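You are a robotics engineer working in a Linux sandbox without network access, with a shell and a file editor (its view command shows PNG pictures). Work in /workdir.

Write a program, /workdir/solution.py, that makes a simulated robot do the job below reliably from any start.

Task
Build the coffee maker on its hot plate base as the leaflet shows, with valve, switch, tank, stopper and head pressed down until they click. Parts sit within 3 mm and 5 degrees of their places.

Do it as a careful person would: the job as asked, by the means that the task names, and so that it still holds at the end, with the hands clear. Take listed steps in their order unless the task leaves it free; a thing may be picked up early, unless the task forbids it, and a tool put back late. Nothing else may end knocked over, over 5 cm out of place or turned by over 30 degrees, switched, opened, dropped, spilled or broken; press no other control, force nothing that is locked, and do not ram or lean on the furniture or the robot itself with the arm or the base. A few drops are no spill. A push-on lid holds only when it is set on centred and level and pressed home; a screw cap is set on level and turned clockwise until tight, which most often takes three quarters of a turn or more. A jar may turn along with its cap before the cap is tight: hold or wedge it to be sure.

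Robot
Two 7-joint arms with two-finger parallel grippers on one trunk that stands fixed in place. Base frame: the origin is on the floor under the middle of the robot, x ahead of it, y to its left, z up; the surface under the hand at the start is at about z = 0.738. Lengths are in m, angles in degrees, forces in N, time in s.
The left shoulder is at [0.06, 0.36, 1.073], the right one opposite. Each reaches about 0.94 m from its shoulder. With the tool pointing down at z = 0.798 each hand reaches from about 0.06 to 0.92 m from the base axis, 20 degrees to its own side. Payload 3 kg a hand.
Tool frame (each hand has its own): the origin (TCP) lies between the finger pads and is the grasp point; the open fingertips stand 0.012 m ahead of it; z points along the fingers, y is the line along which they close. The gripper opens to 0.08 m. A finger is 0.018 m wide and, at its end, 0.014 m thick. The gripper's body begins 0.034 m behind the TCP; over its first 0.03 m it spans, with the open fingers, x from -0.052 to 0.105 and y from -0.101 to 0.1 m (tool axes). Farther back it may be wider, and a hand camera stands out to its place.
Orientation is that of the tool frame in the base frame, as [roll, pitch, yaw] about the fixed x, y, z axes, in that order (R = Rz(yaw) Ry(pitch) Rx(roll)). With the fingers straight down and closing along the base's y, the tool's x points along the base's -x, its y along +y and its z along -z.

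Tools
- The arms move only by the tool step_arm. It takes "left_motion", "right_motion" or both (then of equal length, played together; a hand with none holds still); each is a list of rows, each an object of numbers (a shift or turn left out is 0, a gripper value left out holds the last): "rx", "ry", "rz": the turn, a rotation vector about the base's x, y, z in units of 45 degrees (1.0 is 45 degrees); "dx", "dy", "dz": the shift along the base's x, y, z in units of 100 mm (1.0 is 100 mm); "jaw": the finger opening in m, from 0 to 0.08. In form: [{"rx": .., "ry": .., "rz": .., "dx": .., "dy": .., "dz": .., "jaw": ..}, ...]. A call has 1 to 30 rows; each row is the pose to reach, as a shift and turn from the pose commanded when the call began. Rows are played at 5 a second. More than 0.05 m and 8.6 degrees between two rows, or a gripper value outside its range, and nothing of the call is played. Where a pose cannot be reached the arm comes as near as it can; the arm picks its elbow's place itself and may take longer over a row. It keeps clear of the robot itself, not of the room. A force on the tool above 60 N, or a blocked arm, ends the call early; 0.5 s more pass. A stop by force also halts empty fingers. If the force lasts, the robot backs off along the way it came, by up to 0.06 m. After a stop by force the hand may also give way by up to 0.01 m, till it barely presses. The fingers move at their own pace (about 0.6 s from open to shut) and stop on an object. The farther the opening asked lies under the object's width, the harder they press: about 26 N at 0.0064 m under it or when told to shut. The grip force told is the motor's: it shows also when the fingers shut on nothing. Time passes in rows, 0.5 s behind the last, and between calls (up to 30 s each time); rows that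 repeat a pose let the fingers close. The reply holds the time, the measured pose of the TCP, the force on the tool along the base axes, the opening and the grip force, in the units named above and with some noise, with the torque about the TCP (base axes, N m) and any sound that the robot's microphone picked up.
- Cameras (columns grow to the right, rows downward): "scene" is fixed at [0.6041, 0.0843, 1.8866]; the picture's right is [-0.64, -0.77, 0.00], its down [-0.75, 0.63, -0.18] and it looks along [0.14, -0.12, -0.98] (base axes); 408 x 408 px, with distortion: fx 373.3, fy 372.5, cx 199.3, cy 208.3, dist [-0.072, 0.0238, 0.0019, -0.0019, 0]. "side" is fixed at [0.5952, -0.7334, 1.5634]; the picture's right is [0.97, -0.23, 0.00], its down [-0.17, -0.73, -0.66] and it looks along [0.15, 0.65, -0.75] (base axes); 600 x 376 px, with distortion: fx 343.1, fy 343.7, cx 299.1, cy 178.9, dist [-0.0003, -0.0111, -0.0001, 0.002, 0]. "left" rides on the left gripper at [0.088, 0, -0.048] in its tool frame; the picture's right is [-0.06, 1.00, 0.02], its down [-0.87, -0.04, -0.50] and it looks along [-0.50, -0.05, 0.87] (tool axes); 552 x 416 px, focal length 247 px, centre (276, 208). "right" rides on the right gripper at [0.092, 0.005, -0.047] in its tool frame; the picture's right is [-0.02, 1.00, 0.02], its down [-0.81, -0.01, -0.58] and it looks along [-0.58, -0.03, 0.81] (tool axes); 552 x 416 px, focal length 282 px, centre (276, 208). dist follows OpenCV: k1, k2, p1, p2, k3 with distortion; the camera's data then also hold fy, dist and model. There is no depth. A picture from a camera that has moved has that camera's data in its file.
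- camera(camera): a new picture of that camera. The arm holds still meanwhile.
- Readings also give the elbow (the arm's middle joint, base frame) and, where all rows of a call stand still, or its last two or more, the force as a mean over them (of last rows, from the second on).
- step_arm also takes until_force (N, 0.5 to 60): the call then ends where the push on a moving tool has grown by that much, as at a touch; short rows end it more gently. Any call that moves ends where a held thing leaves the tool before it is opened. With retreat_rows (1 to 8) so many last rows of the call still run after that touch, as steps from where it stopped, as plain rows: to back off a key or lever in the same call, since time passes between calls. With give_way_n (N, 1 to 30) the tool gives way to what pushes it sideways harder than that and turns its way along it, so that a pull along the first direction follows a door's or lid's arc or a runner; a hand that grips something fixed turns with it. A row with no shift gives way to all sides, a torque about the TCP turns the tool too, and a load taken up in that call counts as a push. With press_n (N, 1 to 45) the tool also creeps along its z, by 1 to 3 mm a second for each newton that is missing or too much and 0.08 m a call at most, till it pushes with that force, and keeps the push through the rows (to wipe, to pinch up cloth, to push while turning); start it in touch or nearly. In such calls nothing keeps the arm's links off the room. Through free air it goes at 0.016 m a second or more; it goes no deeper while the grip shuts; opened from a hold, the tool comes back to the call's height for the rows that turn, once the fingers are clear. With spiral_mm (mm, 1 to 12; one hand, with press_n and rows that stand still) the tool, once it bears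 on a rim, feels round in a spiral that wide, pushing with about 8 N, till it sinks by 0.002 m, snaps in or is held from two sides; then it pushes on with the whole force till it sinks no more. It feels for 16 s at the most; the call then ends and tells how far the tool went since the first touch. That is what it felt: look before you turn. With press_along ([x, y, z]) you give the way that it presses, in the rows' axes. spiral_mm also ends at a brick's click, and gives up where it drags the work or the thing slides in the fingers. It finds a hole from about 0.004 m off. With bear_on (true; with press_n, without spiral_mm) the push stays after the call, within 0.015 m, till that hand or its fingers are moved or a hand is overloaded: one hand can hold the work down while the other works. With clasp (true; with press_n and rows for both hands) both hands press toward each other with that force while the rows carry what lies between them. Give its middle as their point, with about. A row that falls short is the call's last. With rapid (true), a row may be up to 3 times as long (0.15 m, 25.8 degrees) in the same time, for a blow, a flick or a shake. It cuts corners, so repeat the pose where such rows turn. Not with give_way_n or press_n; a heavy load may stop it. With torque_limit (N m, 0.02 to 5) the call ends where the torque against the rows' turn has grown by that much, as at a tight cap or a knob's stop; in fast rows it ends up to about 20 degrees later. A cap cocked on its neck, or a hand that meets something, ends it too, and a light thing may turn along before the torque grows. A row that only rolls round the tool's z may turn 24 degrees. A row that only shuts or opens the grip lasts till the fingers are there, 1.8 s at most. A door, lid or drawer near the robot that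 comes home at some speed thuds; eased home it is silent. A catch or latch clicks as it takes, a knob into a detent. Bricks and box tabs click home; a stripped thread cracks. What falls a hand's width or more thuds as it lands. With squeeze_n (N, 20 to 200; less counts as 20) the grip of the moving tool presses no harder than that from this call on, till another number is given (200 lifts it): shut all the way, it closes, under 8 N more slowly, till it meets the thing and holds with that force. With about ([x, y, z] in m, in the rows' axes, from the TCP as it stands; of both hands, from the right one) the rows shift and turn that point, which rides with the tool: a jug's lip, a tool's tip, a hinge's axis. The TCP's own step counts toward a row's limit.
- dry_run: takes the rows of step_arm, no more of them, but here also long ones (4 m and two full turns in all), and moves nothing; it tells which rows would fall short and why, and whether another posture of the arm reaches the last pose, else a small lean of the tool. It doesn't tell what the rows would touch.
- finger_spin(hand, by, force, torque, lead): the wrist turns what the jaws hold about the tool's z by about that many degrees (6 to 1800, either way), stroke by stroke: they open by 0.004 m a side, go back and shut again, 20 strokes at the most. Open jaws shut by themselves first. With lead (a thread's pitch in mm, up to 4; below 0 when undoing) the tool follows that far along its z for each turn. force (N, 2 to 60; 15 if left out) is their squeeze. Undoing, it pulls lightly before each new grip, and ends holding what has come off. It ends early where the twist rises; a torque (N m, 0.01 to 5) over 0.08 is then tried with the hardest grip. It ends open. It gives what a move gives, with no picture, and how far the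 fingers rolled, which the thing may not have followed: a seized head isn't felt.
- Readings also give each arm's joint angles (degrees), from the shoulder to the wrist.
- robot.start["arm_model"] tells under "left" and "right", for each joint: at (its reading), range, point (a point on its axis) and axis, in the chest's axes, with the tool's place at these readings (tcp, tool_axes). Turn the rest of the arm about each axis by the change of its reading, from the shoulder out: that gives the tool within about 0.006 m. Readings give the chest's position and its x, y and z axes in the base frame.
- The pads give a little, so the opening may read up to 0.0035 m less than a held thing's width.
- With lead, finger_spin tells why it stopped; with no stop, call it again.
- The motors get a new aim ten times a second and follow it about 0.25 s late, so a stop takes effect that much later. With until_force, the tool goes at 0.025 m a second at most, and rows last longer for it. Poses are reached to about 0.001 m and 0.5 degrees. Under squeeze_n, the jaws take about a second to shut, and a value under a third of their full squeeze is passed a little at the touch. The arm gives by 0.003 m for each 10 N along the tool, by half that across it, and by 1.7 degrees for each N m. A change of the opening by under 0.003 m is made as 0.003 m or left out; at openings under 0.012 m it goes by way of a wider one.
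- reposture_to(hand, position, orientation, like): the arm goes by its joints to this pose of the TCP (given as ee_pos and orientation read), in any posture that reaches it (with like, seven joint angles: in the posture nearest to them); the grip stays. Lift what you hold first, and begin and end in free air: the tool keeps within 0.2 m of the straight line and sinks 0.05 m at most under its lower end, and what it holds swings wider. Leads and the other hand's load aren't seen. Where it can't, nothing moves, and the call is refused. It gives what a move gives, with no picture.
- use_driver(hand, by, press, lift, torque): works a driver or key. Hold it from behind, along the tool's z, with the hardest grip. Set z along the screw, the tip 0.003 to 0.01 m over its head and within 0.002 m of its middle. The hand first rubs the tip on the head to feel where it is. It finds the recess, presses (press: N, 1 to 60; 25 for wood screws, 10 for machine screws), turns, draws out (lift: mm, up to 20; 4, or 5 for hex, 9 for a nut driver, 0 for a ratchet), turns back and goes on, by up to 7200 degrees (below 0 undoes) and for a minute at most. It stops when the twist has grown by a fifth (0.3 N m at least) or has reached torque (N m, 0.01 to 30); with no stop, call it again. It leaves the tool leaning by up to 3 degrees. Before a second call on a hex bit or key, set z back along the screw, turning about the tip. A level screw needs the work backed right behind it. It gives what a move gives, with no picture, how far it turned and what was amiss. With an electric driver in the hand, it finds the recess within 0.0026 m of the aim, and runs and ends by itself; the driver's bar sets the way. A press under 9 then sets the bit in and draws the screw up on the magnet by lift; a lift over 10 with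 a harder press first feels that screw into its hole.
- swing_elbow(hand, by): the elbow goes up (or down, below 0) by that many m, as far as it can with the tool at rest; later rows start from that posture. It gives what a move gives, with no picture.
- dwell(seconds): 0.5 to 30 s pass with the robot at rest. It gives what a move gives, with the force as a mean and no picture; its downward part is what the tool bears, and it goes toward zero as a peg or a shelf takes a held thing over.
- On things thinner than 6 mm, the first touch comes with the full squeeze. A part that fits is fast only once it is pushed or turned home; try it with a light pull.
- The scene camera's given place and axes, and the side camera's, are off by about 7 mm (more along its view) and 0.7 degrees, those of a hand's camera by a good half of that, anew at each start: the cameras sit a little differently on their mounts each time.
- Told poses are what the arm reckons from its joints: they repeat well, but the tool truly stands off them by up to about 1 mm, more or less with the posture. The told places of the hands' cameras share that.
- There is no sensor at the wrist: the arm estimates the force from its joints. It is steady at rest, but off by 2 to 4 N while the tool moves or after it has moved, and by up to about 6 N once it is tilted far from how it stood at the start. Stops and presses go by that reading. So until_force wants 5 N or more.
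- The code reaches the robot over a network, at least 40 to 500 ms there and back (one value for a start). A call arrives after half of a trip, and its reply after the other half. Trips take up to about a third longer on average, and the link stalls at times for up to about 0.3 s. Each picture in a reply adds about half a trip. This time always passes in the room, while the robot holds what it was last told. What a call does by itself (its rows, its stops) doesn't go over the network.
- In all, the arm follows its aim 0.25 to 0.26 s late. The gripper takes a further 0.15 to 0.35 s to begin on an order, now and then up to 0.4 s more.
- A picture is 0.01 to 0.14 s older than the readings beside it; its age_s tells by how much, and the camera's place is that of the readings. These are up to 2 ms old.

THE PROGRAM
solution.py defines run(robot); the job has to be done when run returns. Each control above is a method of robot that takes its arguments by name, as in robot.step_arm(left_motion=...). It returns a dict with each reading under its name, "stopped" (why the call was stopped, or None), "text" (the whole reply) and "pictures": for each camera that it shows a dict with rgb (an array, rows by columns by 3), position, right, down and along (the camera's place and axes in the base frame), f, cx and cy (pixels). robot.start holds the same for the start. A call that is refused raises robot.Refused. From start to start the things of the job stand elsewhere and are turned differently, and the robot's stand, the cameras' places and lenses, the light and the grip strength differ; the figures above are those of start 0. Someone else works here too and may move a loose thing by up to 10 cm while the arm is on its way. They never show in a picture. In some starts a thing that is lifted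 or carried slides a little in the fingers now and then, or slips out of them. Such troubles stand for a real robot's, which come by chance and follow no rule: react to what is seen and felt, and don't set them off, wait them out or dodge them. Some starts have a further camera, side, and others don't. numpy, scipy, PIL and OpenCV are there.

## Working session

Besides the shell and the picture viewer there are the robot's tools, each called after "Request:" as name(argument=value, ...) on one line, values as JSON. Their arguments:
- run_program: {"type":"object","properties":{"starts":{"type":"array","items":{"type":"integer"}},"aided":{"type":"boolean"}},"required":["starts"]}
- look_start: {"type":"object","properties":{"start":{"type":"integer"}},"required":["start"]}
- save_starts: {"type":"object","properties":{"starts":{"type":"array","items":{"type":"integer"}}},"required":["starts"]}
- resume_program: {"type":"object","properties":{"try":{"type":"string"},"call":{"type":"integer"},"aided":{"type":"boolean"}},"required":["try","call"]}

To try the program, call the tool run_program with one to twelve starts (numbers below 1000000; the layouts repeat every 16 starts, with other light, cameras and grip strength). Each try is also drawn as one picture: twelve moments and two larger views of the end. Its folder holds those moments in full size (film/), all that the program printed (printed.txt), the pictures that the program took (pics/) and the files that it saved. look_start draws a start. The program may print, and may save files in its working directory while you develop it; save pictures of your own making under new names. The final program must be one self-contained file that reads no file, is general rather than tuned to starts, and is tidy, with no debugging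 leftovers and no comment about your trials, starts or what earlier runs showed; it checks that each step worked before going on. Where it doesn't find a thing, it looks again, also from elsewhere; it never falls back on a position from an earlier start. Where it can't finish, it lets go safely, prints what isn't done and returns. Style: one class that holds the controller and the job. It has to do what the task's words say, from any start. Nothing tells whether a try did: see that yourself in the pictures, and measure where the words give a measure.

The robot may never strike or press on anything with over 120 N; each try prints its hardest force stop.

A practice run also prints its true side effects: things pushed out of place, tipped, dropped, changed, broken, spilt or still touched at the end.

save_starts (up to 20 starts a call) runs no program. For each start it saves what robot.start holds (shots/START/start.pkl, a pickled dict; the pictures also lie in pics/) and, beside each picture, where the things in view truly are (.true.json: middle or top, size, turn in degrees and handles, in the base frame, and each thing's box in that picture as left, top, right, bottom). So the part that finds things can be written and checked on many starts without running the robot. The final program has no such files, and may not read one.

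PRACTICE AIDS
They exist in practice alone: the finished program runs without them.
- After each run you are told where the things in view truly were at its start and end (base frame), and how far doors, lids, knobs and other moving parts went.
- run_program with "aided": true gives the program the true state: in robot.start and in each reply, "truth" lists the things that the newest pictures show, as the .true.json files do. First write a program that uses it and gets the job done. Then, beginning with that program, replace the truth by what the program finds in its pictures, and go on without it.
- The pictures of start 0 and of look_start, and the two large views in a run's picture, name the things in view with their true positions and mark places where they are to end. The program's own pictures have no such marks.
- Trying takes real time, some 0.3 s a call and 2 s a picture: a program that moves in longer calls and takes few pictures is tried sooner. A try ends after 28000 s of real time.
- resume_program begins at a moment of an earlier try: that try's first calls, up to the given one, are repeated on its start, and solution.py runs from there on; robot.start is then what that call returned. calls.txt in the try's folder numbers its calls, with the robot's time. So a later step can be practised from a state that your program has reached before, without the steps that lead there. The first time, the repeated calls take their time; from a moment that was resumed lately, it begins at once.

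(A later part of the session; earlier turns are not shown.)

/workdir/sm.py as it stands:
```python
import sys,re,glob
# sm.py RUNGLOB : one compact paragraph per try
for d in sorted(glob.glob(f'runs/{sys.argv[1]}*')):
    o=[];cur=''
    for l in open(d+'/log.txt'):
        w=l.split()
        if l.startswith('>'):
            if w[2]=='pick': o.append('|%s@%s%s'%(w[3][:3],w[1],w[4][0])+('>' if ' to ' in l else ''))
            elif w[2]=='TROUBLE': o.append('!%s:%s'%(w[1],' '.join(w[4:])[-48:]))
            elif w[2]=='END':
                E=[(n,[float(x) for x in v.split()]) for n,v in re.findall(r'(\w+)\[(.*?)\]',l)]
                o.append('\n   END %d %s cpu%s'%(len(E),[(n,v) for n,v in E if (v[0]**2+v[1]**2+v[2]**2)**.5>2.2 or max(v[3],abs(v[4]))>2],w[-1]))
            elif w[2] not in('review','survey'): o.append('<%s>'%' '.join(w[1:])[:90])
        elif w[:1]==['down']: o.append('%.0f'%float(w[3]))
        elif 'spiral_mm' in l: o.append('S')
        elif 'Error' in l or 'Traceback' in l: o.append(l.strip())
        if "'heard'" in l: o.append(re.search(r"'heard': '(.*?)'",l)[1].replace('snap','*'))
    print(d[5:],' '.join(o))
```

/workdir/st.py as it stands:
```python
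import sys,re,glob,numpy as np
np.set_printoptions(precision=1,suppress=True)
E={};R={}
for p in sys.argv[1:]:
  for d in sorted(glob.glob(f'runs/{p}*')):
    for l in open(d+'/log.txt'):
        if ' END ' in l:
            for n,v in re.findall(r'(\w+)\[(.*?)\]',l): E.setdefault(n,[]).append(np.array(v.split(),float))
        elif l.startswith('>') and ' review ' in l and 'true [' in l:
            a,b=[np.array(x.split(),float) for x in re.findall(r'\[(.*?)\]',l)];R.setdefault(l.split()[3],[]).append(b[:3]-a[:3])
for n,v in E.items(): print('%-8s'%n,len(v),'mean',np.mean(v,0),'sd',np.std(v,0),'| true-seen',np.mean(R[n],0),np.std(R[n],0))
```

```bash
cd /workdir && python3 sm.py 020; python3 st.py 020; wc src/*
```

```text
020_start115 |jug@32r> |swi@51r 16 S * 1 |val@79l 14 S 5 * |tub@114r -0 |tan@141l 168 2 * |jug@202r -0 |sto@227r 1 * |hea@257l> |hea@278l 2 * |con@316r 1 |mes@341r -0 |arm@366r 0 0 |cov@392l 1 
   END 11 [] cpu99
020_start116 |jug@32r> !36:the jug is not where it was |swi@42r 14 S 1 * |val@72l 14 S 4 * |tub@105l -0 |tan@130l 167 * 1 |jug@161r -0 <188 nudge jug> |sto@207r 0 * |hea@236l> |hea@258r 2 * |con@292r 1 |mes@317r 0 !342:there is no way to take it !342:there is no way to take it !342:there is no way to take it !342:there is no way to take it !342:there is no way to take it !342:there is no way to take it !342:there is no way to take it !342:there is no way to take it 
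   END 9 [] cpu97
020_start117 |swi@32r 14 S * -1 |val@60l 14 S 5 * |tub@113l -0 |tan@138l 176 * 0 |jug@169r 0 <196 nudge jug> |sto@215r 1 * |hea@244l 1 * |con@282r 4 |con@308l -1 |mes@335r thud !348:tool; the commanded pose is now the measured one |mes@354r -0 |arm@379l 0 0 |cov@409l 1 
   END 11 [] cpu100
020_start118 |swi@32r 15 S 2 * |val@64l 14 S 8 !104:the valve is not to be seen in its seat !110:there is no way to take it !110:there is no way to take it !110:there is no way to take it !110:there is no way to take it !110:there is no way to take it !110:there is no way to take it !110:there is no way to take it 
   END 1 [] cpu841
020_start119 |swi@32l 2 * |val@62r 15 S * -0 |tub@92l -0 |tan@119l 171 1 * |jug@153r -0 |sto@180r 1 * <209 nudge stopper> |hea@228l 1 * |con@267r 2 |mes@293r> !299:the fingers met something |mes@306r> !312:the fingers met something |mes@319r> !325:the fingers met something |mes@332r> |mes@351r 0 |arm@376l 0 0 |cov@406l -0 
   END 11 [] cpu117
020_start130 |swi@32r 15 S * 0 |val@60l 14 S 5 * |tub@95r 1 |tan@122l 166 2 * |jug@158r 0 <185 nudge jug> |sto@204r 1 * <233 nudge stopper> |hea@252l 3 * <291 nudge jug> |con@310r 0 |mes@335r 0 |arm@360r 1 1 |cov@386l 1 
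   END 11 [] cpu97
switch   6 mean [0.1 0.  0.5 0.  0. ] sd [0.3 0.6 0.6 0.  0. ] | true-seen [-0.2  0.7  0.1] [0.5 0.6 0.6]
valve    5 mean [ 0.  -0.2 -0.2  0.4  0. ] sd [0.3 0.5 0.4 0.5 0. ] | true-seen [ 0.3  0.5 -0.3] [0.6 0.5 0.6]
tube     5 mean [ 0.2 -0.1 -0.   0.   0. ] sd [0.5 0.5 0.6 0.  0. ] | true-seen [ 0.1  0.3 -0. ] [0.6 0.6 0.5]
tank     5 mean [-0.   0.   0.2  0.   0.2] sd [0.4 0.5 0.4 0.  0.4] | true-seen [ 0.3  0.3 -0.3] [0.4 0.5 0.4]
jug      5 mean [ 0.2 -0.4 -0.1  0.  -0.4] sd [0.8 0.6 0.6 0.  1. ] | true-seen [ 0.2 -0.2  0.2] [0.6 0.9 0.6]
stopper  5 mean [-0.2 -0.2 -0.5  0.   0. ] sd [0.7 0.4 0.5 0.  0. ] | true-seen [-0.4 -0.6  0.1] [1.1 0.8 0.4]
head     5 mean [-0.2  0.1 -0.   0.   0.2] sd [0.4 0.5 0.5 0.  0.4] | true-seen [-0.2 -0.3 -0.1] [0.4 0.4 0.4]
cone     5 mean [-0.5  0.3  0.3  0.   0. ] sd [0.5 0.4 0.5 0.  0. ] | true-seen [-0.3  0.4 -0. ] [0.5 1.  0.5]
mesh     5 mean [-0.8  0.2  0.2  0.   0.4] sd [0.7 0.5 0.6 0.  0.5] | true-seen [-0.8  0.4 -0.2] [0.4 0.5 0.5]
arm      4 mean [ 0.3 -0.1  0.1  1.   0. ] sd [0.8 0.2 0.3 0.  0. ] | true-seen [ 0.1  0.3 -0.4] [0.4 0.5 0.2]
cover    4 mean [0.2 0.3 0.4 0.  0. ] sd [0.4 0.5 0.4 0.  0. ] | true-seen [0.2 0.4 0.2] [0.4 0.3 0.6]
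   97   980  6177 src/a2_consts.py
  132  1017  7251 src/a_shapes.py
  342  2405 19575 src/b_vision.py
  153  1143  9812 src/c_search.py
  400  2803 23538 src/d_motion.py
  466  2471 23398 src/e_job.py
   16    35   866 src/survey0.py
 1606 10854 90617 total
```

```bash
cd /workdir && cat src/a2_consts.py src/d_motion.py
```

```text
# The parts in the leaflet's order.  Each sits on another one, at a place in that one's frame, and is
# guided over the last `entry` mm of its way down; the last `lip` mm are a close fit.
# A grip is (x, y, lowest height of the fingers, turn of the closing line from the part's y, width,
# greatest lean of the hand, cost); a ROUGH one serves only to shift the part on the table.
# A part that clicks has a `push`: (height, turn, opening) for the fingertips to press on it.
ROUGH = 50
RIM = [(np.cos(a), np.sin(a), np.degrees(a) - 90) for a in np.radians([45, 70, 95, 120, 145, 215, 240, 265, 290, 315])]
PARTS = {
    'switch': Record(on='base', at=(84.1, -55.8, 17.4), entry=15.4, round=False, lip=15.4, push=(27.8, 0, 0),
                     grips=[(0, 0, 19.8, 0, 12.4, 10, 0), (0, 0, 19.8, 90, 18.6, 10, 1),
                            (0, 0, 6, 0, 17.4, 0, ROUGH), (0, 0, 6, 90, 23.2, 0, ROUGH)]),
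    'valve': Record(on='base', at=(-67.3, -35.2, 17.8), entry=15.5, round=True, lip=15.5, push=(33.3, 0, 0),
                    grips=[(0, 0, 17, 0, 14, 20, 0), (0, 0, 8, 0, 14, 0, ROUGH)]),
    'tube': Record(on='base', at=(-67.3, 0, 17.7), entry=15.5, round=True, lip=15.5, push=None,
                   grips=[(0, 0, 165, 0, 9.6, 60, 0), (0, 0, 120, 0, 9.6, 0, 0)] + [(0, 0, z, 0, 9.6, 0, ROUGH) for z in (35, 80)]),
    'tank': Record(on='base', at=(-67.3, 0, 33.1), entry=186, round=False, lip=6.8, push=(155.8, 90, 52),
                   grips=[(0, y, z, 90, 64.2, 40, abs(y) / 30 + (z - 132) / 8)
                          for y in (0, -30, 30, -38, 38) for z in (132, 140)]
                   + [(0, y, 134, 0, 2.3, 40, ROUGH) for y in (-59.3, 59.3)]),
    'jug': Record(on='base', at=(39.3, 0, 36.2), entry=4, round=False, lip=0, push=None,
                  grips=[(52, 0, 71, 0, 15.8, 40, 0), (77, 0, 42, 0, 17.8, 60, ROUGH)]
                  + [(35.7 * x, 35.7 * y, 80.5, a, 4.7, 35, 4) for x, y, a in RIM]),
    'stopper': Record(on='jug', at=(0, 0, 85.6), entry=7.2, round=True, lip=7, push=(22.5, 0, 0),
                      grips=[(0, 0, 11.6, 0, 22, 30, 0)]),
    'head': Record(on='tank', at=(66.1, 0, 147.9), entry=8, round=False, lip=8, push=(46.3, 0, 0),
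                   grips=[(-23.3, 0, 12.5, 90, 6.5, 40, 0), (-23.3, 0, 20, 90, 6.5, 40, 2)]
                   + [(x, y, 24, 90, 2.2, 45, ROUGH) for x in (-98, 98) for y in (-25, 0, 25)]
                   + [(0, y, 24, 0, 2.2, 40, ROUGH) for y in (-61.4, 61.4)]),
    'cone': Record(on='head', at=(40.5, 0, -30.6), entry=42, round=True, lip=0, push=None,
                   grips=[(0, 43.5, 46.3, 0, 3.1, 40, 0)]),
    'mesh': Record(on='cone', at=(0, 0, 3.9), entry=53, round=False, lip=0, push=None,
                   grips=[(0, 0, 37, 0, 7.6, 40, 0)] + [(38.7 * x, 38.7 * y, 38, a, 3.6, 40, ROUGH) for x, y, a in RIM]),
    'arm': Record(on='head', at=(-10.4, 0, 27.7), entry=10.2, round=False, lip=0, push=None,
                  grips=[(-32, 0, 1.5, 0, 12.4, 30, 0), (8, 0, 1.5, 0, 12.4, 40, ROUGH)]),
    'cover': Record(on='head', at=(0, 0, 40.1), entry=6.3, round=False, lip=6.3, push=None,
                    grips=[(0, 0, 10.5, 0, 11.8, 30, 0)]),
}
LOOSE_FIT = 'jug', 'stopper', 'cone', 'mesh', 'arm'
TWOFOLD = 'switch', 'mesh', 'cover'  # these look the same after half a turn
ON_TUBE = {'tank': 0, 'arm': -56}  # where along its x a part goes over the tube
SOCKET_TO_SADDLE = 44
SEARCH_ORDER = ['cover', 'tank', 'stopper', 'cone', 'mesh', 'tube', 'valve', 'switch', 'arm', 'head', 'jug']

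# Where the right hand goes to look over the bench: x, y, z, twist and lean.  The left one mirrors it.
SURVEY = [(680, -220, 1050, -70, 0), (600, -340, 1080, 0, 15), (620, -80, 1030, 0, 10),
          (700, -140, 1030, 90, 0), (700, -60, 1030, 175, -20), (760, -340, 1060, 175, -25)]

TABLE, UNKNOWN = 0, 1
OPPONENT = np.array([[0.3, 0.45, 0.25], [1.0, -1.0, 0.0], [-0.6, -0.6, 1.2]])
PALETTE = np.array(list(COLOURS.values())) @ OPPONENT.T
BLOOM = 0.22  # pixels by which a bright area spreads over a dark one
VIEW_DOUBT = [0.6, 0.25, 0.25]  # by how much the hand's height and tilt may be off in a view
# How far a part may be off in the fingers, along and about the tool's axes.
FIRM, SLID, SWUNG = (0.4, 0.3, 0.4, 0.3, 0.4, 0.3), (3, 0.3, 5, 0.3, 0.4, 0.3), (2, 0.3, 4, 1.5, 5, 1.5)
PICTURE_SPOTS = (0, 0), (-0.4, 0), (0.4, 0), (0, -0.35)  # where in a picture a thing is well seen
TABLE_HEIGHT = 738.0  # roughly, till it is measured
CELL = 3.0  # of the grid on which things are searched for
BENCH = (500, 1020), (-620, 740)
BACK_OF_BENCH = (760, 1200), (-700, 780)
STAND_FLOOR = 2.8  # how high over the table a part stands in its stand
FOUND = 0.45  # the share of a thing's edges that has to be seen
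CHAMFER = 2.5  # a part that is this deep in a close fit has found it
ENGAGED = 0.65  # and it stays there once no more than this share of the fit is left
LYING = 12  # a part that is tilted more has fallen over
LEVEL = 0.02  # the fingers never point higher than this
TRIES = 8
SIDES = {'left': 1, 'right': -1}
DOWN = np.diag([-1.0, 1.0, -1.0, 1.0])
UP = np.array([0.0, 0.0, 1.0])
TIP = 11.3  # from the TCP to the fingertips
PAD_EDGES = [((8.05, 9.94, -3.4), (8.05, 9.94, 6.6)), ((-7.4, 8.56, -4.95), (6.6, 8.56, -4.95)),
             ((-8.95, 1.5, -4.93), (-8.95, 6.5, -4.93)), ((8.05, 7, 10.85), (8.05, 0.5, 10.85))]
UPPER_ARM, FOREARM, FOREARM_BEND, WRIST_OFFSET, HAND_LENGTH = 326.6, 392.7, 12.1, 88.0, 207.0
REST_JOINTS = [0, -20, 0, 135, 0, 65, 0]


class CoffeeMakerJob:
    def __init__(self, robot):
        self.robot = robot
        self.reply = robot.start
        chest = np.asarray(robot.start['chest position'])
        self.shoulders = {hand: 1000 * (chest + robot.start['arm_model'][hand]['point'][0]) for hand in SIDES}
        self.mounts = {hand: np.eye(4) for hand in SIDES}
        self.aims = {hand: self.tool(hand) for hand in SIDES}
        self.brackets = {}
        self.table = TABLE_HEIGHT
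        self.poses = {}
        self.backdrop = np.zeros((1, 3))
        self.built = ['base']
        self.lost = {}
        self.failed_grips = []
        self.room = None
        self.held = None
        self.clicked = False
        self.set_scale(1.0)

    # ------------------------------------------------------------------ the robot

    def call(self, control, **arguments):
        reply = getattr(self.robot, control)(**arguments)
        if 'left_ee_pos' in reply:
            self.reply = reply
        self.clicked |= any(sound in str(reply.get('heard')) for sound in ('snap', 'click'))
        return reply

    def tool(self, hand):
        pose = self.shift(*np.asarray(self.reply[hand + '_ee_pos']) * 1000)
        pose[:3, :3] = Rotation.from_euler('xyz', self.reply[hand + '_orientation'], degrees=True).as_matrix()
        return pose

    def width(self, hand):
        return self.reply[hand + '_width'] * 1000

    def force(self, hand):
        return np.asarray(self.reply.get(hand + '_mean force', self.reply[hand + '_wrist_force']), float)

    def look(self, hand):
        return self.make_view(hand, self.call('camera', camera=hand)['pictures'][hand])

    def play(self, hand, poses, jaw=None, **options):
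        """Plays tool poses as rows and keeps track of the commanded pose; tells whether they all ran."""
        for first in range(0, len(poses), 30):
            start, rows, batch = self.aims[hand], [], poses[first:first + 30]
            for pose in batch:
                numbers = np.r_[(pose - start)[:3, 3] / 100, self.rotation(pose @ inv(start)) / 45]
                rows.append(dict(zip(('dx', 'dy', 'dz', 'rx', 'ry', 'rz'), numbers.round(6).tolist())))
                if jaw is not None:
                    rows[-1]['jaw'] = float(np.clip(jaw, 0, 80)) / 1000
            stopped = self.call('step_arm', **{hand + '_motion': rows}, **options)['stopped']
            self.aims[hand] = self.tool(hand) if stopped or 'measured one' in self.reply['text'] else batch[-1]
            if stopped and "row's line" in stopped:
                line = np.linspace([start] + batch[:-1], batch, 50).reshape(-1, 4, 4)
                self.aims[hand] = line[np.linalg.norm((line - self.tool(hand))[:, :3, 3], axis=1).argmin()]
            if stopped:
                return False
        return True

    def twist(self, hand, tool):
        """The hand's turn about the vertical, counted so that it never passes the wrist's stop."""
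        heading = np.degrees(np.arctan2(*(tool[:3, 3] - self.shoulders[hand])[1::-1]))
        middle = heading - 45 * SIDES[hand]
        turn = np.degrees(np.arctan2(-tool[1, 0] - tool[0, 1], tool[1, 1] - tool[0, 0]))
        return middle + (turn - middle + 180) % 360 - 180

    def between(self, hand, start, goal, step, eased=True):
        """Poses on the straight way to a goal, at most `step` mm and 7.5 degrees apart."""
        twist = self.twist(hand, goal) - self.twist(hand, start)
        lean = self.rotation(goal @ inv(self.turn(z=twist) @ start))
        way = (goal - start)[:3, 3]
        count = int(np.ceil(max(np.linalg.norm(way) / step, np.hypot(twist, np.linalg.norm(lean)) / 7.2, 0.1)))
        paces = np.convolve(np.ones(count), np.ones(min(count + 1, 3) if eased else 1))
        poses = []
        for share in np.cumsum(paces) / paces.sum():
            poses.append(self.turn(*share * lean) @ self.turn(z=share * twist) @ start)
            poses[-1][:3, 3] = start[:3, 3] + share * way
        return poses

    def move(self, hand, *goals, step=40, hold=1, **options):
        stops = [self.aims[hand], *goals]
        poses = [pose for a, b in zip(stops, goals) for pose in self.between(hand, a, b, step)]
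        return self.play(hand, poses + poses[-1:] * hold, **options)

    def lower(self, hand, goal, steps=3):
        """Comes down onto a pose in short steps, each of which takes out what the arm is off by."""
        drop = self.aims[hand][2, 3] - goal[2, 3]
        shift, turn = np.zeros(3), np.zeros(3)
        for height in np.linspace(min(drop, 2.5 * steps), 0, steps + 1)[1:]:
            aim = self.turn(*turn) @ goal
            aim[:3, 3] = goal[:3, 3] + shift + height * UP
            if not self.move(hand, aim, step=5, until_force=8):
                return False
            shift += 0.7 * ((goal - self.tool(hand))[:3, 3] + height * UP)
            turn += 0.5 * self.rotation(goal @ inv(self.tool(hand)))
        return True

    def rise(self, hand, height, **options):
        return self.move(hand, self.shift(z=height) @ self.aims[hand], **{'step': 12, **options})

    def set_jaw(self, hand, opening, **options):
        return self.play(hand, [self.aims[hand]] * 3, jaw=opening, **options)

    def press(self, hand, limit=50, travel=30):
        """Pushes straight down, harder step by step, till a click or the limit; then eases off."""
        start, idle = self.aims[hand], self.force(hand)
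        inward = self.unit((self.shoulders[hand] - start[:3, 3]) * (1, 1, 0))
        push = np.zeros(3)
        while not self.clicked and push[2] < limit - 3 and start[2, 3] - self.tool(hand)[2, 3] < travel:
            depth = 0.33 * min(15, limit - push[2] + 2)
            way = depth * (0.15 * inward - UP) + push * (0.12, 0.12, 0)
            if not self.move(hand, self.shift(*way) @ self.aims[hand], step=2, hold=2):
                break
            push = self.force(hand) - idle
        self.move(hand, self.shift(z=self.tool(hand)[2, 3] - start[2, 3]) @ start, step=6)

    def rest_pose(self, hand):
        return self.shift(470, 420 * SIDES[hand], self.table + 370) @ DOWN

    def park(self, hand):
        """Takes the hand to its own side and puts the arm in its resting posture."""
        rest = self.rest_pose(hand)
        if np.linalg.norm((self.tool(hand) - rest)[:3, 3]) > 10:
            self.travel(hand, rest)
            self.call('reposture_to', hand=hand, position=(rest[:3, 3] / 1000).tolist(),
                      orientation=[180, 0, 180], like=REST_JOINTS)
            self.aims[hand] = self.tool(hand)

    def travel(self, hand, goal, **options):
        route = self.route(hand, self.aims[hand], goal, max(self.width(hand), options.get('jaw', 0)))
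        if route is None:
            raise RuntimeError('no free way for the hand')
        if not self.move(hand, *route, step=30 if self.held else 42, **options):
            raise RuntimeError(self.reply['stopped'])

    # ------------------------------------------------------------------ planning

    def posture(self, hand, tools):
        """Wrist and elbow for tool poses, with the elbow up, and the strain; above 1 is out of reach."""
        tools = np.reshape(tools, (-1, 4, 4))
        back, ahead, shoulder = tools[:, :3, 0], tools[:, :3, 2], self.shoulders[hand]

        def across(vectors, axes):
            return self.unit(vectors - axes * (vectors * axes).sum(-1, keepdims=True))

        def angle(a, b):
            return np.degrees(np.arccos(np.clip((a * b).sum(1), -1, 1)))

        flange = tools[:, :3, 3] - HAND_LENGTH * ahead
        offset = across((flange - shoulder) * (1, 1, 0), ahead)
        for _ in range(12):
            wrist = flange - WRIST_OFFSET * offset
            span = np.linalg.norm(wrist - shoulder, axis=1, keepdims=True)
            line = (wrist - shoulder) / span
            dip = np.arccos(np.clip((FOREARM ** 2 + span ** 2 - UPPER_ARM ** 2) / (2 * FOREARM * span), -1, 1))
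            elbow_line, axis = (line * np.cos(a) - across(UP, line) * np.sin(a)
                                for a in (dip, dip + np.radians(FOREARM_BEND)))
            offset = self.unit(offset + 0.8 * across(axis, ahead))
        roll = angle(across(-ahead, axis), across(UP, axis))
        spin = np.degrees(np.arctan2((np.cross(offset, back) * ahead).sum(1), -(offset * back).sum(1)))
        spin = np.abs((spin * SIDES[hand] + 225) % 360 - 180)
        strain = np.max([(span[:, 0] - 640) / 68, (400 - span[:, 0]) / 100, (45 - angle(axis, ahead)) / 31,
                         (roll - 30) / 65, (spin - 100) / 54, 0 * roll], axis=0)
        return Record(flange=flange, wrist=wrist, elbow=wrist - FOREARM * elbow_line, strain=strain)

    def obstacles(self, poses, without=None, grain=9.0):
        cloud = np.vstack([self.apply(pose, self.models[name].cloud)
                           for name, pose in poses.items() if name != without] + [self.backdrop])
        cells = np.floor(cloud / grain).astype(np.int64) @ (1 << 40, 1 << 20, 1)
        return cloud[np.unique(cells, return_index=True)[1]].astype(np.float32)

    @staticmethod
    def gap(points, boxes):
        """The least distance from points to boxes (low, high); below 0 inside."""
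        low, high = boxes[:, :3].min(0) - 40, boxes[:, 3:].max(0) + 40
        points = points[((points > low) & (points < high)).all(1), None]
        outside = np.maximum(boxes[:, :3] - points, points - boxes[:, 3:])
        return (np.linalg.norm(np.maximum(outside, 0), axis=2) + np.minimum(outside.max(2), 0)).min(initial=40.0)

    def hand_gap(self, points, opening, margin=3):
        """How near the fingers and, less a margin, the palm come to points in the tool's frame."""
        beside = np.c_[points[:, 0], np.abs(points[:, 1]) - opening / 2, points[:, 2]]
        return min(self.gap(beside, self.models['finger'].boxes[:, 1:]),
                   self.gap(points, self.models['palm'].boxes[:, 1:]) - margin)

    def clearance(self, hand, tool, opening, cloud, load=None):
        """How near the hand, its load and the forearm come to the cloud, and the palm to the table."""
        arm = self.posture(hand, tool)
        cloud = cloud[np.abs(cloud - arm.flange).max(1) < 400]
        local = self.apply(inv(tool), cloud)
        gaps = [self.hand_gap(local, opening), self.palm_height(tool), arm.wrist[0, 2] - self.table - 85]
        high = cloud[cloud[:, 2] > arm.wrist[0, 2] - 125]
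        for point in np.linspace(arm.wrist[0], arm.elbow[0], 9)[:5]:
            gaps.append(np.linalg.norm(high - point, axis=1).min(initial=200) - 80)
        if load:
            model = self.models[load.name]
            gaps.append(self.gap(self.apply(inv(load.pose), local), np.r_[model.low, model.high][None]))
            gaps.append(self.apply(tool @ load.pose, model.cloud[::5])[:, 2].min() - self.table)
        return min(gaps)

    def route(self, hand, start, goal, opening):
        """Stops on a free way between two poses: straight if it can be, else round about or higher."""
        load = self.held if self.held and self.held.hand == hand else None
        cloud, machine = self.obstacles(self.poses), self.poses.get('base', np.eye(4))[:3, 3]
        ends = [(end[:3, 3], self.clearance(hand, end, opening, cloud, load) - 3) for end in (start, goal)]
        limit = max(1.05, self.posture(hand, [start, goal]).strain.max() + 0.03)

        def free(a, b, margin):
            poses = self.between(hand, a, b, 20, False)
            return self.posture(hand, poses).strain.max() < limit and all(
                self.clearance(hand, pose, opening, cloud, load)
                > min(margin, *(gap + 0.15 * np.linalg.norm((pose[:3, 3] - at)[:2]) for at, gap in ends))
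                for pose in poses[2::3] + poses[1::3] + poses[::3])

        def exits(end, lift, margin):
            inward, away = self.unit(np.array([self.shoulders[hand] - end[:3, 3], end[:3, 3] - machine]) * (1, 1, 0))
            steps = [pull * inward for pull in (0, 50, 120, -60)] + [push * away for push in (60, 130)]
            stops = [self.shift(*step + UP * max(0, lift - end[2, 3])) @ end for step in steps]
            return [stop for stop in stops if free(end, stop, margin)]

        for margin in (25, 12, 4):
            if free(start, goal, margin):
                return [goal]
            for lift in min(start[2, 3], goal[2, 3]) + np.arange(0, 440, 40):
                for a, b in product(exits(start, lift, margin), exits(goal, lift, margin)):
                    if free(a, b, margin):
                        return [a, b, goal]
        return None

    def tip_height(self, tool, opening):
        """How high over the table the lowest corner of the fingertips is."""
        return tool[2, 3] + TIP * tool[2, 2] - np.abs(tool[2, :2]) @ (9, opening / 2 + 14) - self.table

    def palm_height(self, tool):
        palm = self.models['palm'].boxes
        return np.minimum(palm[:, 1:4] * tool[2, :3], palm[:, 4:] * tool[2, :3]).sum(1).min() + tool[2, 3] - self.table - 2

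    def grips(self, name, source):
        """All ways to hold a part, cheapest first; those that differ only by a round part's turn go together."""
        part, found, lying = PARTS[name], [], self.tilt(source) > LYING
        for number, (x, y, floor, turn, width, most, cost) in enumerate(part.grips):
            width, most = width * self.scale, 135 if lying else most
            opening = min(80, max(13, width + 10))
            flips = (0, 180) if lying or y or not part.round else (0,)
            for lean, flip in product(range(-most, most + 1, 5), flips):
                pose = self.turn(z=turn + flip) @ self.turn(y=lean) @ DOWN
                depth = TIP * np.cos(np.radians(lean)) + 9 * abs(np.sin(np.radians(lean)))
                overlap = self.models[name].high[2] - floor * self.scale
                pose[:3, 3] = np.array([x, y, floor]) * self.scale + UP * depth
                pose[:2, 3] -= pose[:2, 2] * np.clip(TIP - overlap, 0, 3)
                if (source @ pose)[2, 2] > LEVEL and not (part.round and y):
                    continue
                lift = max(0, 0.8 - self.tip_height(source @ pose, opening))
                pose[:3, 3] += lift * source[2, :3]
                if lift < 12 and self.hand_gap(self.apply(inv(pose), self.models[name].cloud), opening, 1) > -1.5:
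                    found.append([Record(pose=self.turn(z=a) @ pose, width=width, opening=opening, kind=(number, flip),
                                         cost=cost + (lean / 20) ** 2, slant=name == 'jug' and 'head' in self.built)
                                  for a in range(0, 360, 15 if part.round else 360)])
        return sorted(found, key=lambda alike: alike[0].cost)

    def over(self, pose, grip, height):
        """The tool's pose at a height over a grip; under the head the hand has to come in at a slant."""
        tool = pose @ grip.pose
        return self.shift(*-0.7 * height * grip.slant * tool[:2, 2], height) @ tool

    def rate(self, hand, grip, pose, lift, cloud):
        """The cost of holding a part at a pose by a grip and of lifting it from there."""
        tool = pose @ grip.pose
        if tool[2, 2] > LEVEL or self.tip_height(tool, grip.opening) < 0.5 or self.palm_height(tool) < 1:
            return np.inf
        tools = [self.over(pose, grip, z) for z in np.linspace(0, lift, 2 + int(lift / 60))]
        strain = self.posture(hand, tools).strain.max()
        if strain > 1 + 0.08 * grip.slant:
            return np.inf
        gap = min(self.clearance(hand, tool, grip.opening, cloud) for tool in tools)
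        if gap < 1:
            return np.inf
        return 4 * strain ** 3 + 12 / gap + abs(self.twist(hand, tools[0])) / 180

    def plan(self, name, poses, spots=None):
        """The best hand and grip to bring a part to its seat, or to one of some spots; a round part may end turned."""
        source, cloud = poses[name], self.obstacles(poses, without=name, grain=3.0)
        targets, lift = ([self.seat(name)], PARTS[name].entry + 30) if spots is None else (spots, 60)
        best = Record(cost=np.inf)
        for alike, hand in product(self.grips(name, source), SIDES):
            if alike[0].cost + 0.6 > best.cost or (alike[0].cost >= ROUGH and spots is None):
                break
            picks = [self.rate(hand, grip, source, 60, cloud) for grip in alike]
            cost = alike[0].cost + min(picks) + 10 * self.failed_grips.count((name, hand, alike[0].kind))
            for target in targets:
                if cost + 0.6 >= best.cost:
                    break
                places = [self.rate(hand, grip, target, lift, cloud) for grip in alike]
                if cost + min(places) < best.cost:
                    best = Record(cost=cost + min(places), name=name, hand=hand, pick=alike[np.argmin(picks)],
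                                  place=alike[np.argmin(places)], spot=None if spots is None else target)
                cost += 0.1
        return best if best.cost < np.inf else None

    def vantage(self, hand, point, distance, views):
        """A free pose nearby from which the hand's camera sees a point, and from another side than in the views."""
        eye, cloud = inv(np.median(self.brackets[hand], axis=0)), self.obstacles(self.poses)
        twist, tools, costs = self.twist(hand, self.aims[hand]), [], []
        for turn, lean, spot, far in product(range(-150, 181, 30), (-30, -15, 0, 15), PICTURE_SPOTS, (1, 1.3, 1.7)):
            tool = self.turn(y=lean) @ self.turn(z=twist + turn) @ DOWN
            tool[:3, 3] = point - self.apply(tool @ eye, np.r_[spot, 1] * distance * far)
            effort = np.linalg.norm((tool - self.aims[hand])[:3, 3]) / 3 + abs(self.twist(hand, tool) - twist) + abs(lean)
            tools.append(tool)
            costs.append(effort + 150 * far + 40 * np.linalg.norm(spot))
        sights = self.unit((tools @ eye)[:, :3, 3] - point)
        novelty = np.full(len(tools), 0.6)
        for view in views:
            novelty = np.minimum(novelty, np.linalg.norm(sights - self.unit(self.eye(view)[:3, 3] - point), axis=1))
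        hidden = self.cast(list(self.poses.items()), point, sights)[0] > UNKNOWN
        for index in np.argsort(costs - 500 * novelty + 250 * hidden):
            if self.posture(hand, tools[index]).strain[0] < 0.85 and self.clearance(hand, tools[index], 80, cloud) > 30:
                return tools[index]
        raise RuntimeError('no free place to look from')

    def side_look(self, view):
        """A free pose near that of a view, from which the camera sees the machine past the part in the hand."""
        hand, cloud, options = view.camera, self.obstacles(self.poses), [(0, view.tool)]
        back = self.unit(view.tool[:3, 0] * (1, 1, 0))
        for x, y, z in product((0, 70, 140), (-190, -140, -90, 90, 140, 190), (0, 50)):
            step = self.shift(*x * back + y * view.tool[:3, 1] + z * UP)
            tool = step @ view.tool
            if self.posture(hand, tool).strain[0] < 0.9 and self.clearance(hand, tool, view.opening, cloud, self.held) > 20:
                imagined = Record(**{**vars(view), 'told': step @ view.told,
                                     'hands': [(name, step @ pose) for name, pose in view.hands]})
                options.append((sum(len(self.expected_edges(imagined, name, self.poses, 6).points) ** 0.7
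                                    for name in ('base', 'tube', 'head') if name in self.built), tool))
        return max(options, key=lambda option: option[0])[1]

    def free_spots(self, name, stances, count):
        """Places on the table with room all round the part in one of the stances, the handiest first."""
        model, source = self.models[name], self.poses[name]
        others = KDTree(self.obstacles(self.poses, without=name)[:, :2])
        (x0, x1), (y0, y1) = BENCH
        options = []
        for x, y, stance in product(range(x0, x1, 30), range(y0, y1, 30), stances):
            pose = self.shift(x - stance[0, 3], y - stance[1, 3]) @ stance
            outline = self.apply(pose, model.cloud[::7])[:, :2]
            if (outline @ self.room[:, :2].T + self.room[:, 2]).max() < 0:
                room = others.query(outline)[0].min() - 3
                if room > 15:
                    effort = abs(x - 640) + 0.5 * abs(y) + 0.2 * np.linalg.norm((pose - source)[:2, 3])
                    options.append((effort - 2 * min(room, 70), pose))
        spots = np.zeros((0, 4, 4))
        for _, pose in sorted(options, key=lambda option: option[0]):
            if (np.linalg.norm((pose - spots)[:, :2] * (100, 100, 100, 1), axis=(1, 2)) > 50).all():
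                spots = np.r_[spots, [pose]]
        return spots[:count]

    def upright(self, pose):
        return self.shift(*pose[:2, 3], self.table) @ self.turn(z=self.yaw(pose))

    def stances(self, name, tilt, turns):
        """A fallen part's pose, raised or lowered to a tilt, with its top toward each of some directions."""
        pose = self.poses[name]
        ahead = self.turn(z=-np.degrees(np.arctan2(pose[1, 2], pose[0, 2]))) @ pose
        return [self.grounded(name, self.turn(z=turn) @ self.turn(y=tilt - self.tilt(pose)) @ ahead) for turn in turns]

    def own_move(self, name, poses):
        """A move of a part to a place on the table where it is better to take.

        A fallen part is raised so far that it stands up by itself when it is let go.
        """
        source = poses[name]
        if not self.plan(name, poses, [source]):
            return None
        goals, stances = None, [self.upright(self.seat(name)), self.upright(source)]
        if self.tilt(source) > LYING:
            stances = self.stances(name, 90 if name == 'tube' else self.tilt(source), (70, -70, 130, -130))
            if name != 'tube':
                goals = self.free_spots(name, self.stances(name, 8, range(0, 360, 40)), 300)
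                plan = self.plan(name, poses, goals)
                if plan:
                    return plan
        for spot in self.free_spots(name, stances, 32):
            plan = self.plan(name, poses, [spot])
            if plan and self.plan(name, {**poses, name: spot}, goals):
                return plan
        return None

    def detour(self, name):
        """A move on the table, of the part itself or of a neighbour that is in the hand's way."""
        plan, source = self.own_move(name, self.poses), self.poses[name]
        if plan:
            return plan
        loose = [other for other in PARTS if other not in self.built + [name]
                 and (other + ' stand' not in SHAPES or self.tilt(self.poses[other]) > LYING)]
        near = sorted(loose, key=lambda other: np.linalg.norm((self.poses[other] - source)[:2, 3]))[:5]
        near = [other for other in near if self.plan(other, self.poses, [self.poses[other]])]
        for group in [[other] for other in near] + [near[:count + 1] for count in range(1, len(near))]:
            rest = {other: pose for other, pose in self.poses.items() if other not in group}
            wish = self.plan(name, rest) or self.own_move(name, rest)
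            for other in group if wish else ():
                pose = self.poses[other]
                stances = [pose] if self.tilt(pose) > LYING else [self.upright(self.seat(other)), self.upright(pose)]
                clear = [spot for spot in [pose, *self.free_spots(other, stances, 40)]
                         if self.rate(wish.hand, wish.pick, source, 60, self.obstacles({other: spot}, grain=3.0)) < np.inf]
                plan = clear and clear[0] is not pose and self.plan(other, self.poses, clear)
                if plan:
                    return plan
        raise RuntimeError('there is no way to take it')

    def grounded(self, name, pose):
        """The pose, raised or lowered till the part rests on the table."""
        return self.shift(z=self.table - self.apply(pose, self.models[name].cloud)[:, 2].min()) @ pose

    def seat(self, name):
        """Where a part belongs, from the pose of the part that carries it."""
        part = PARTS[name]
        pose = self.poses[part.on] @ self.shift(*np.array(part.at) * self.scale)
        if part.on in PARTS and PARTS[part.on].round:
            pose[:3, :3] = self.poses[PARTS[part.on].on][:3, :3]
        return pose
```

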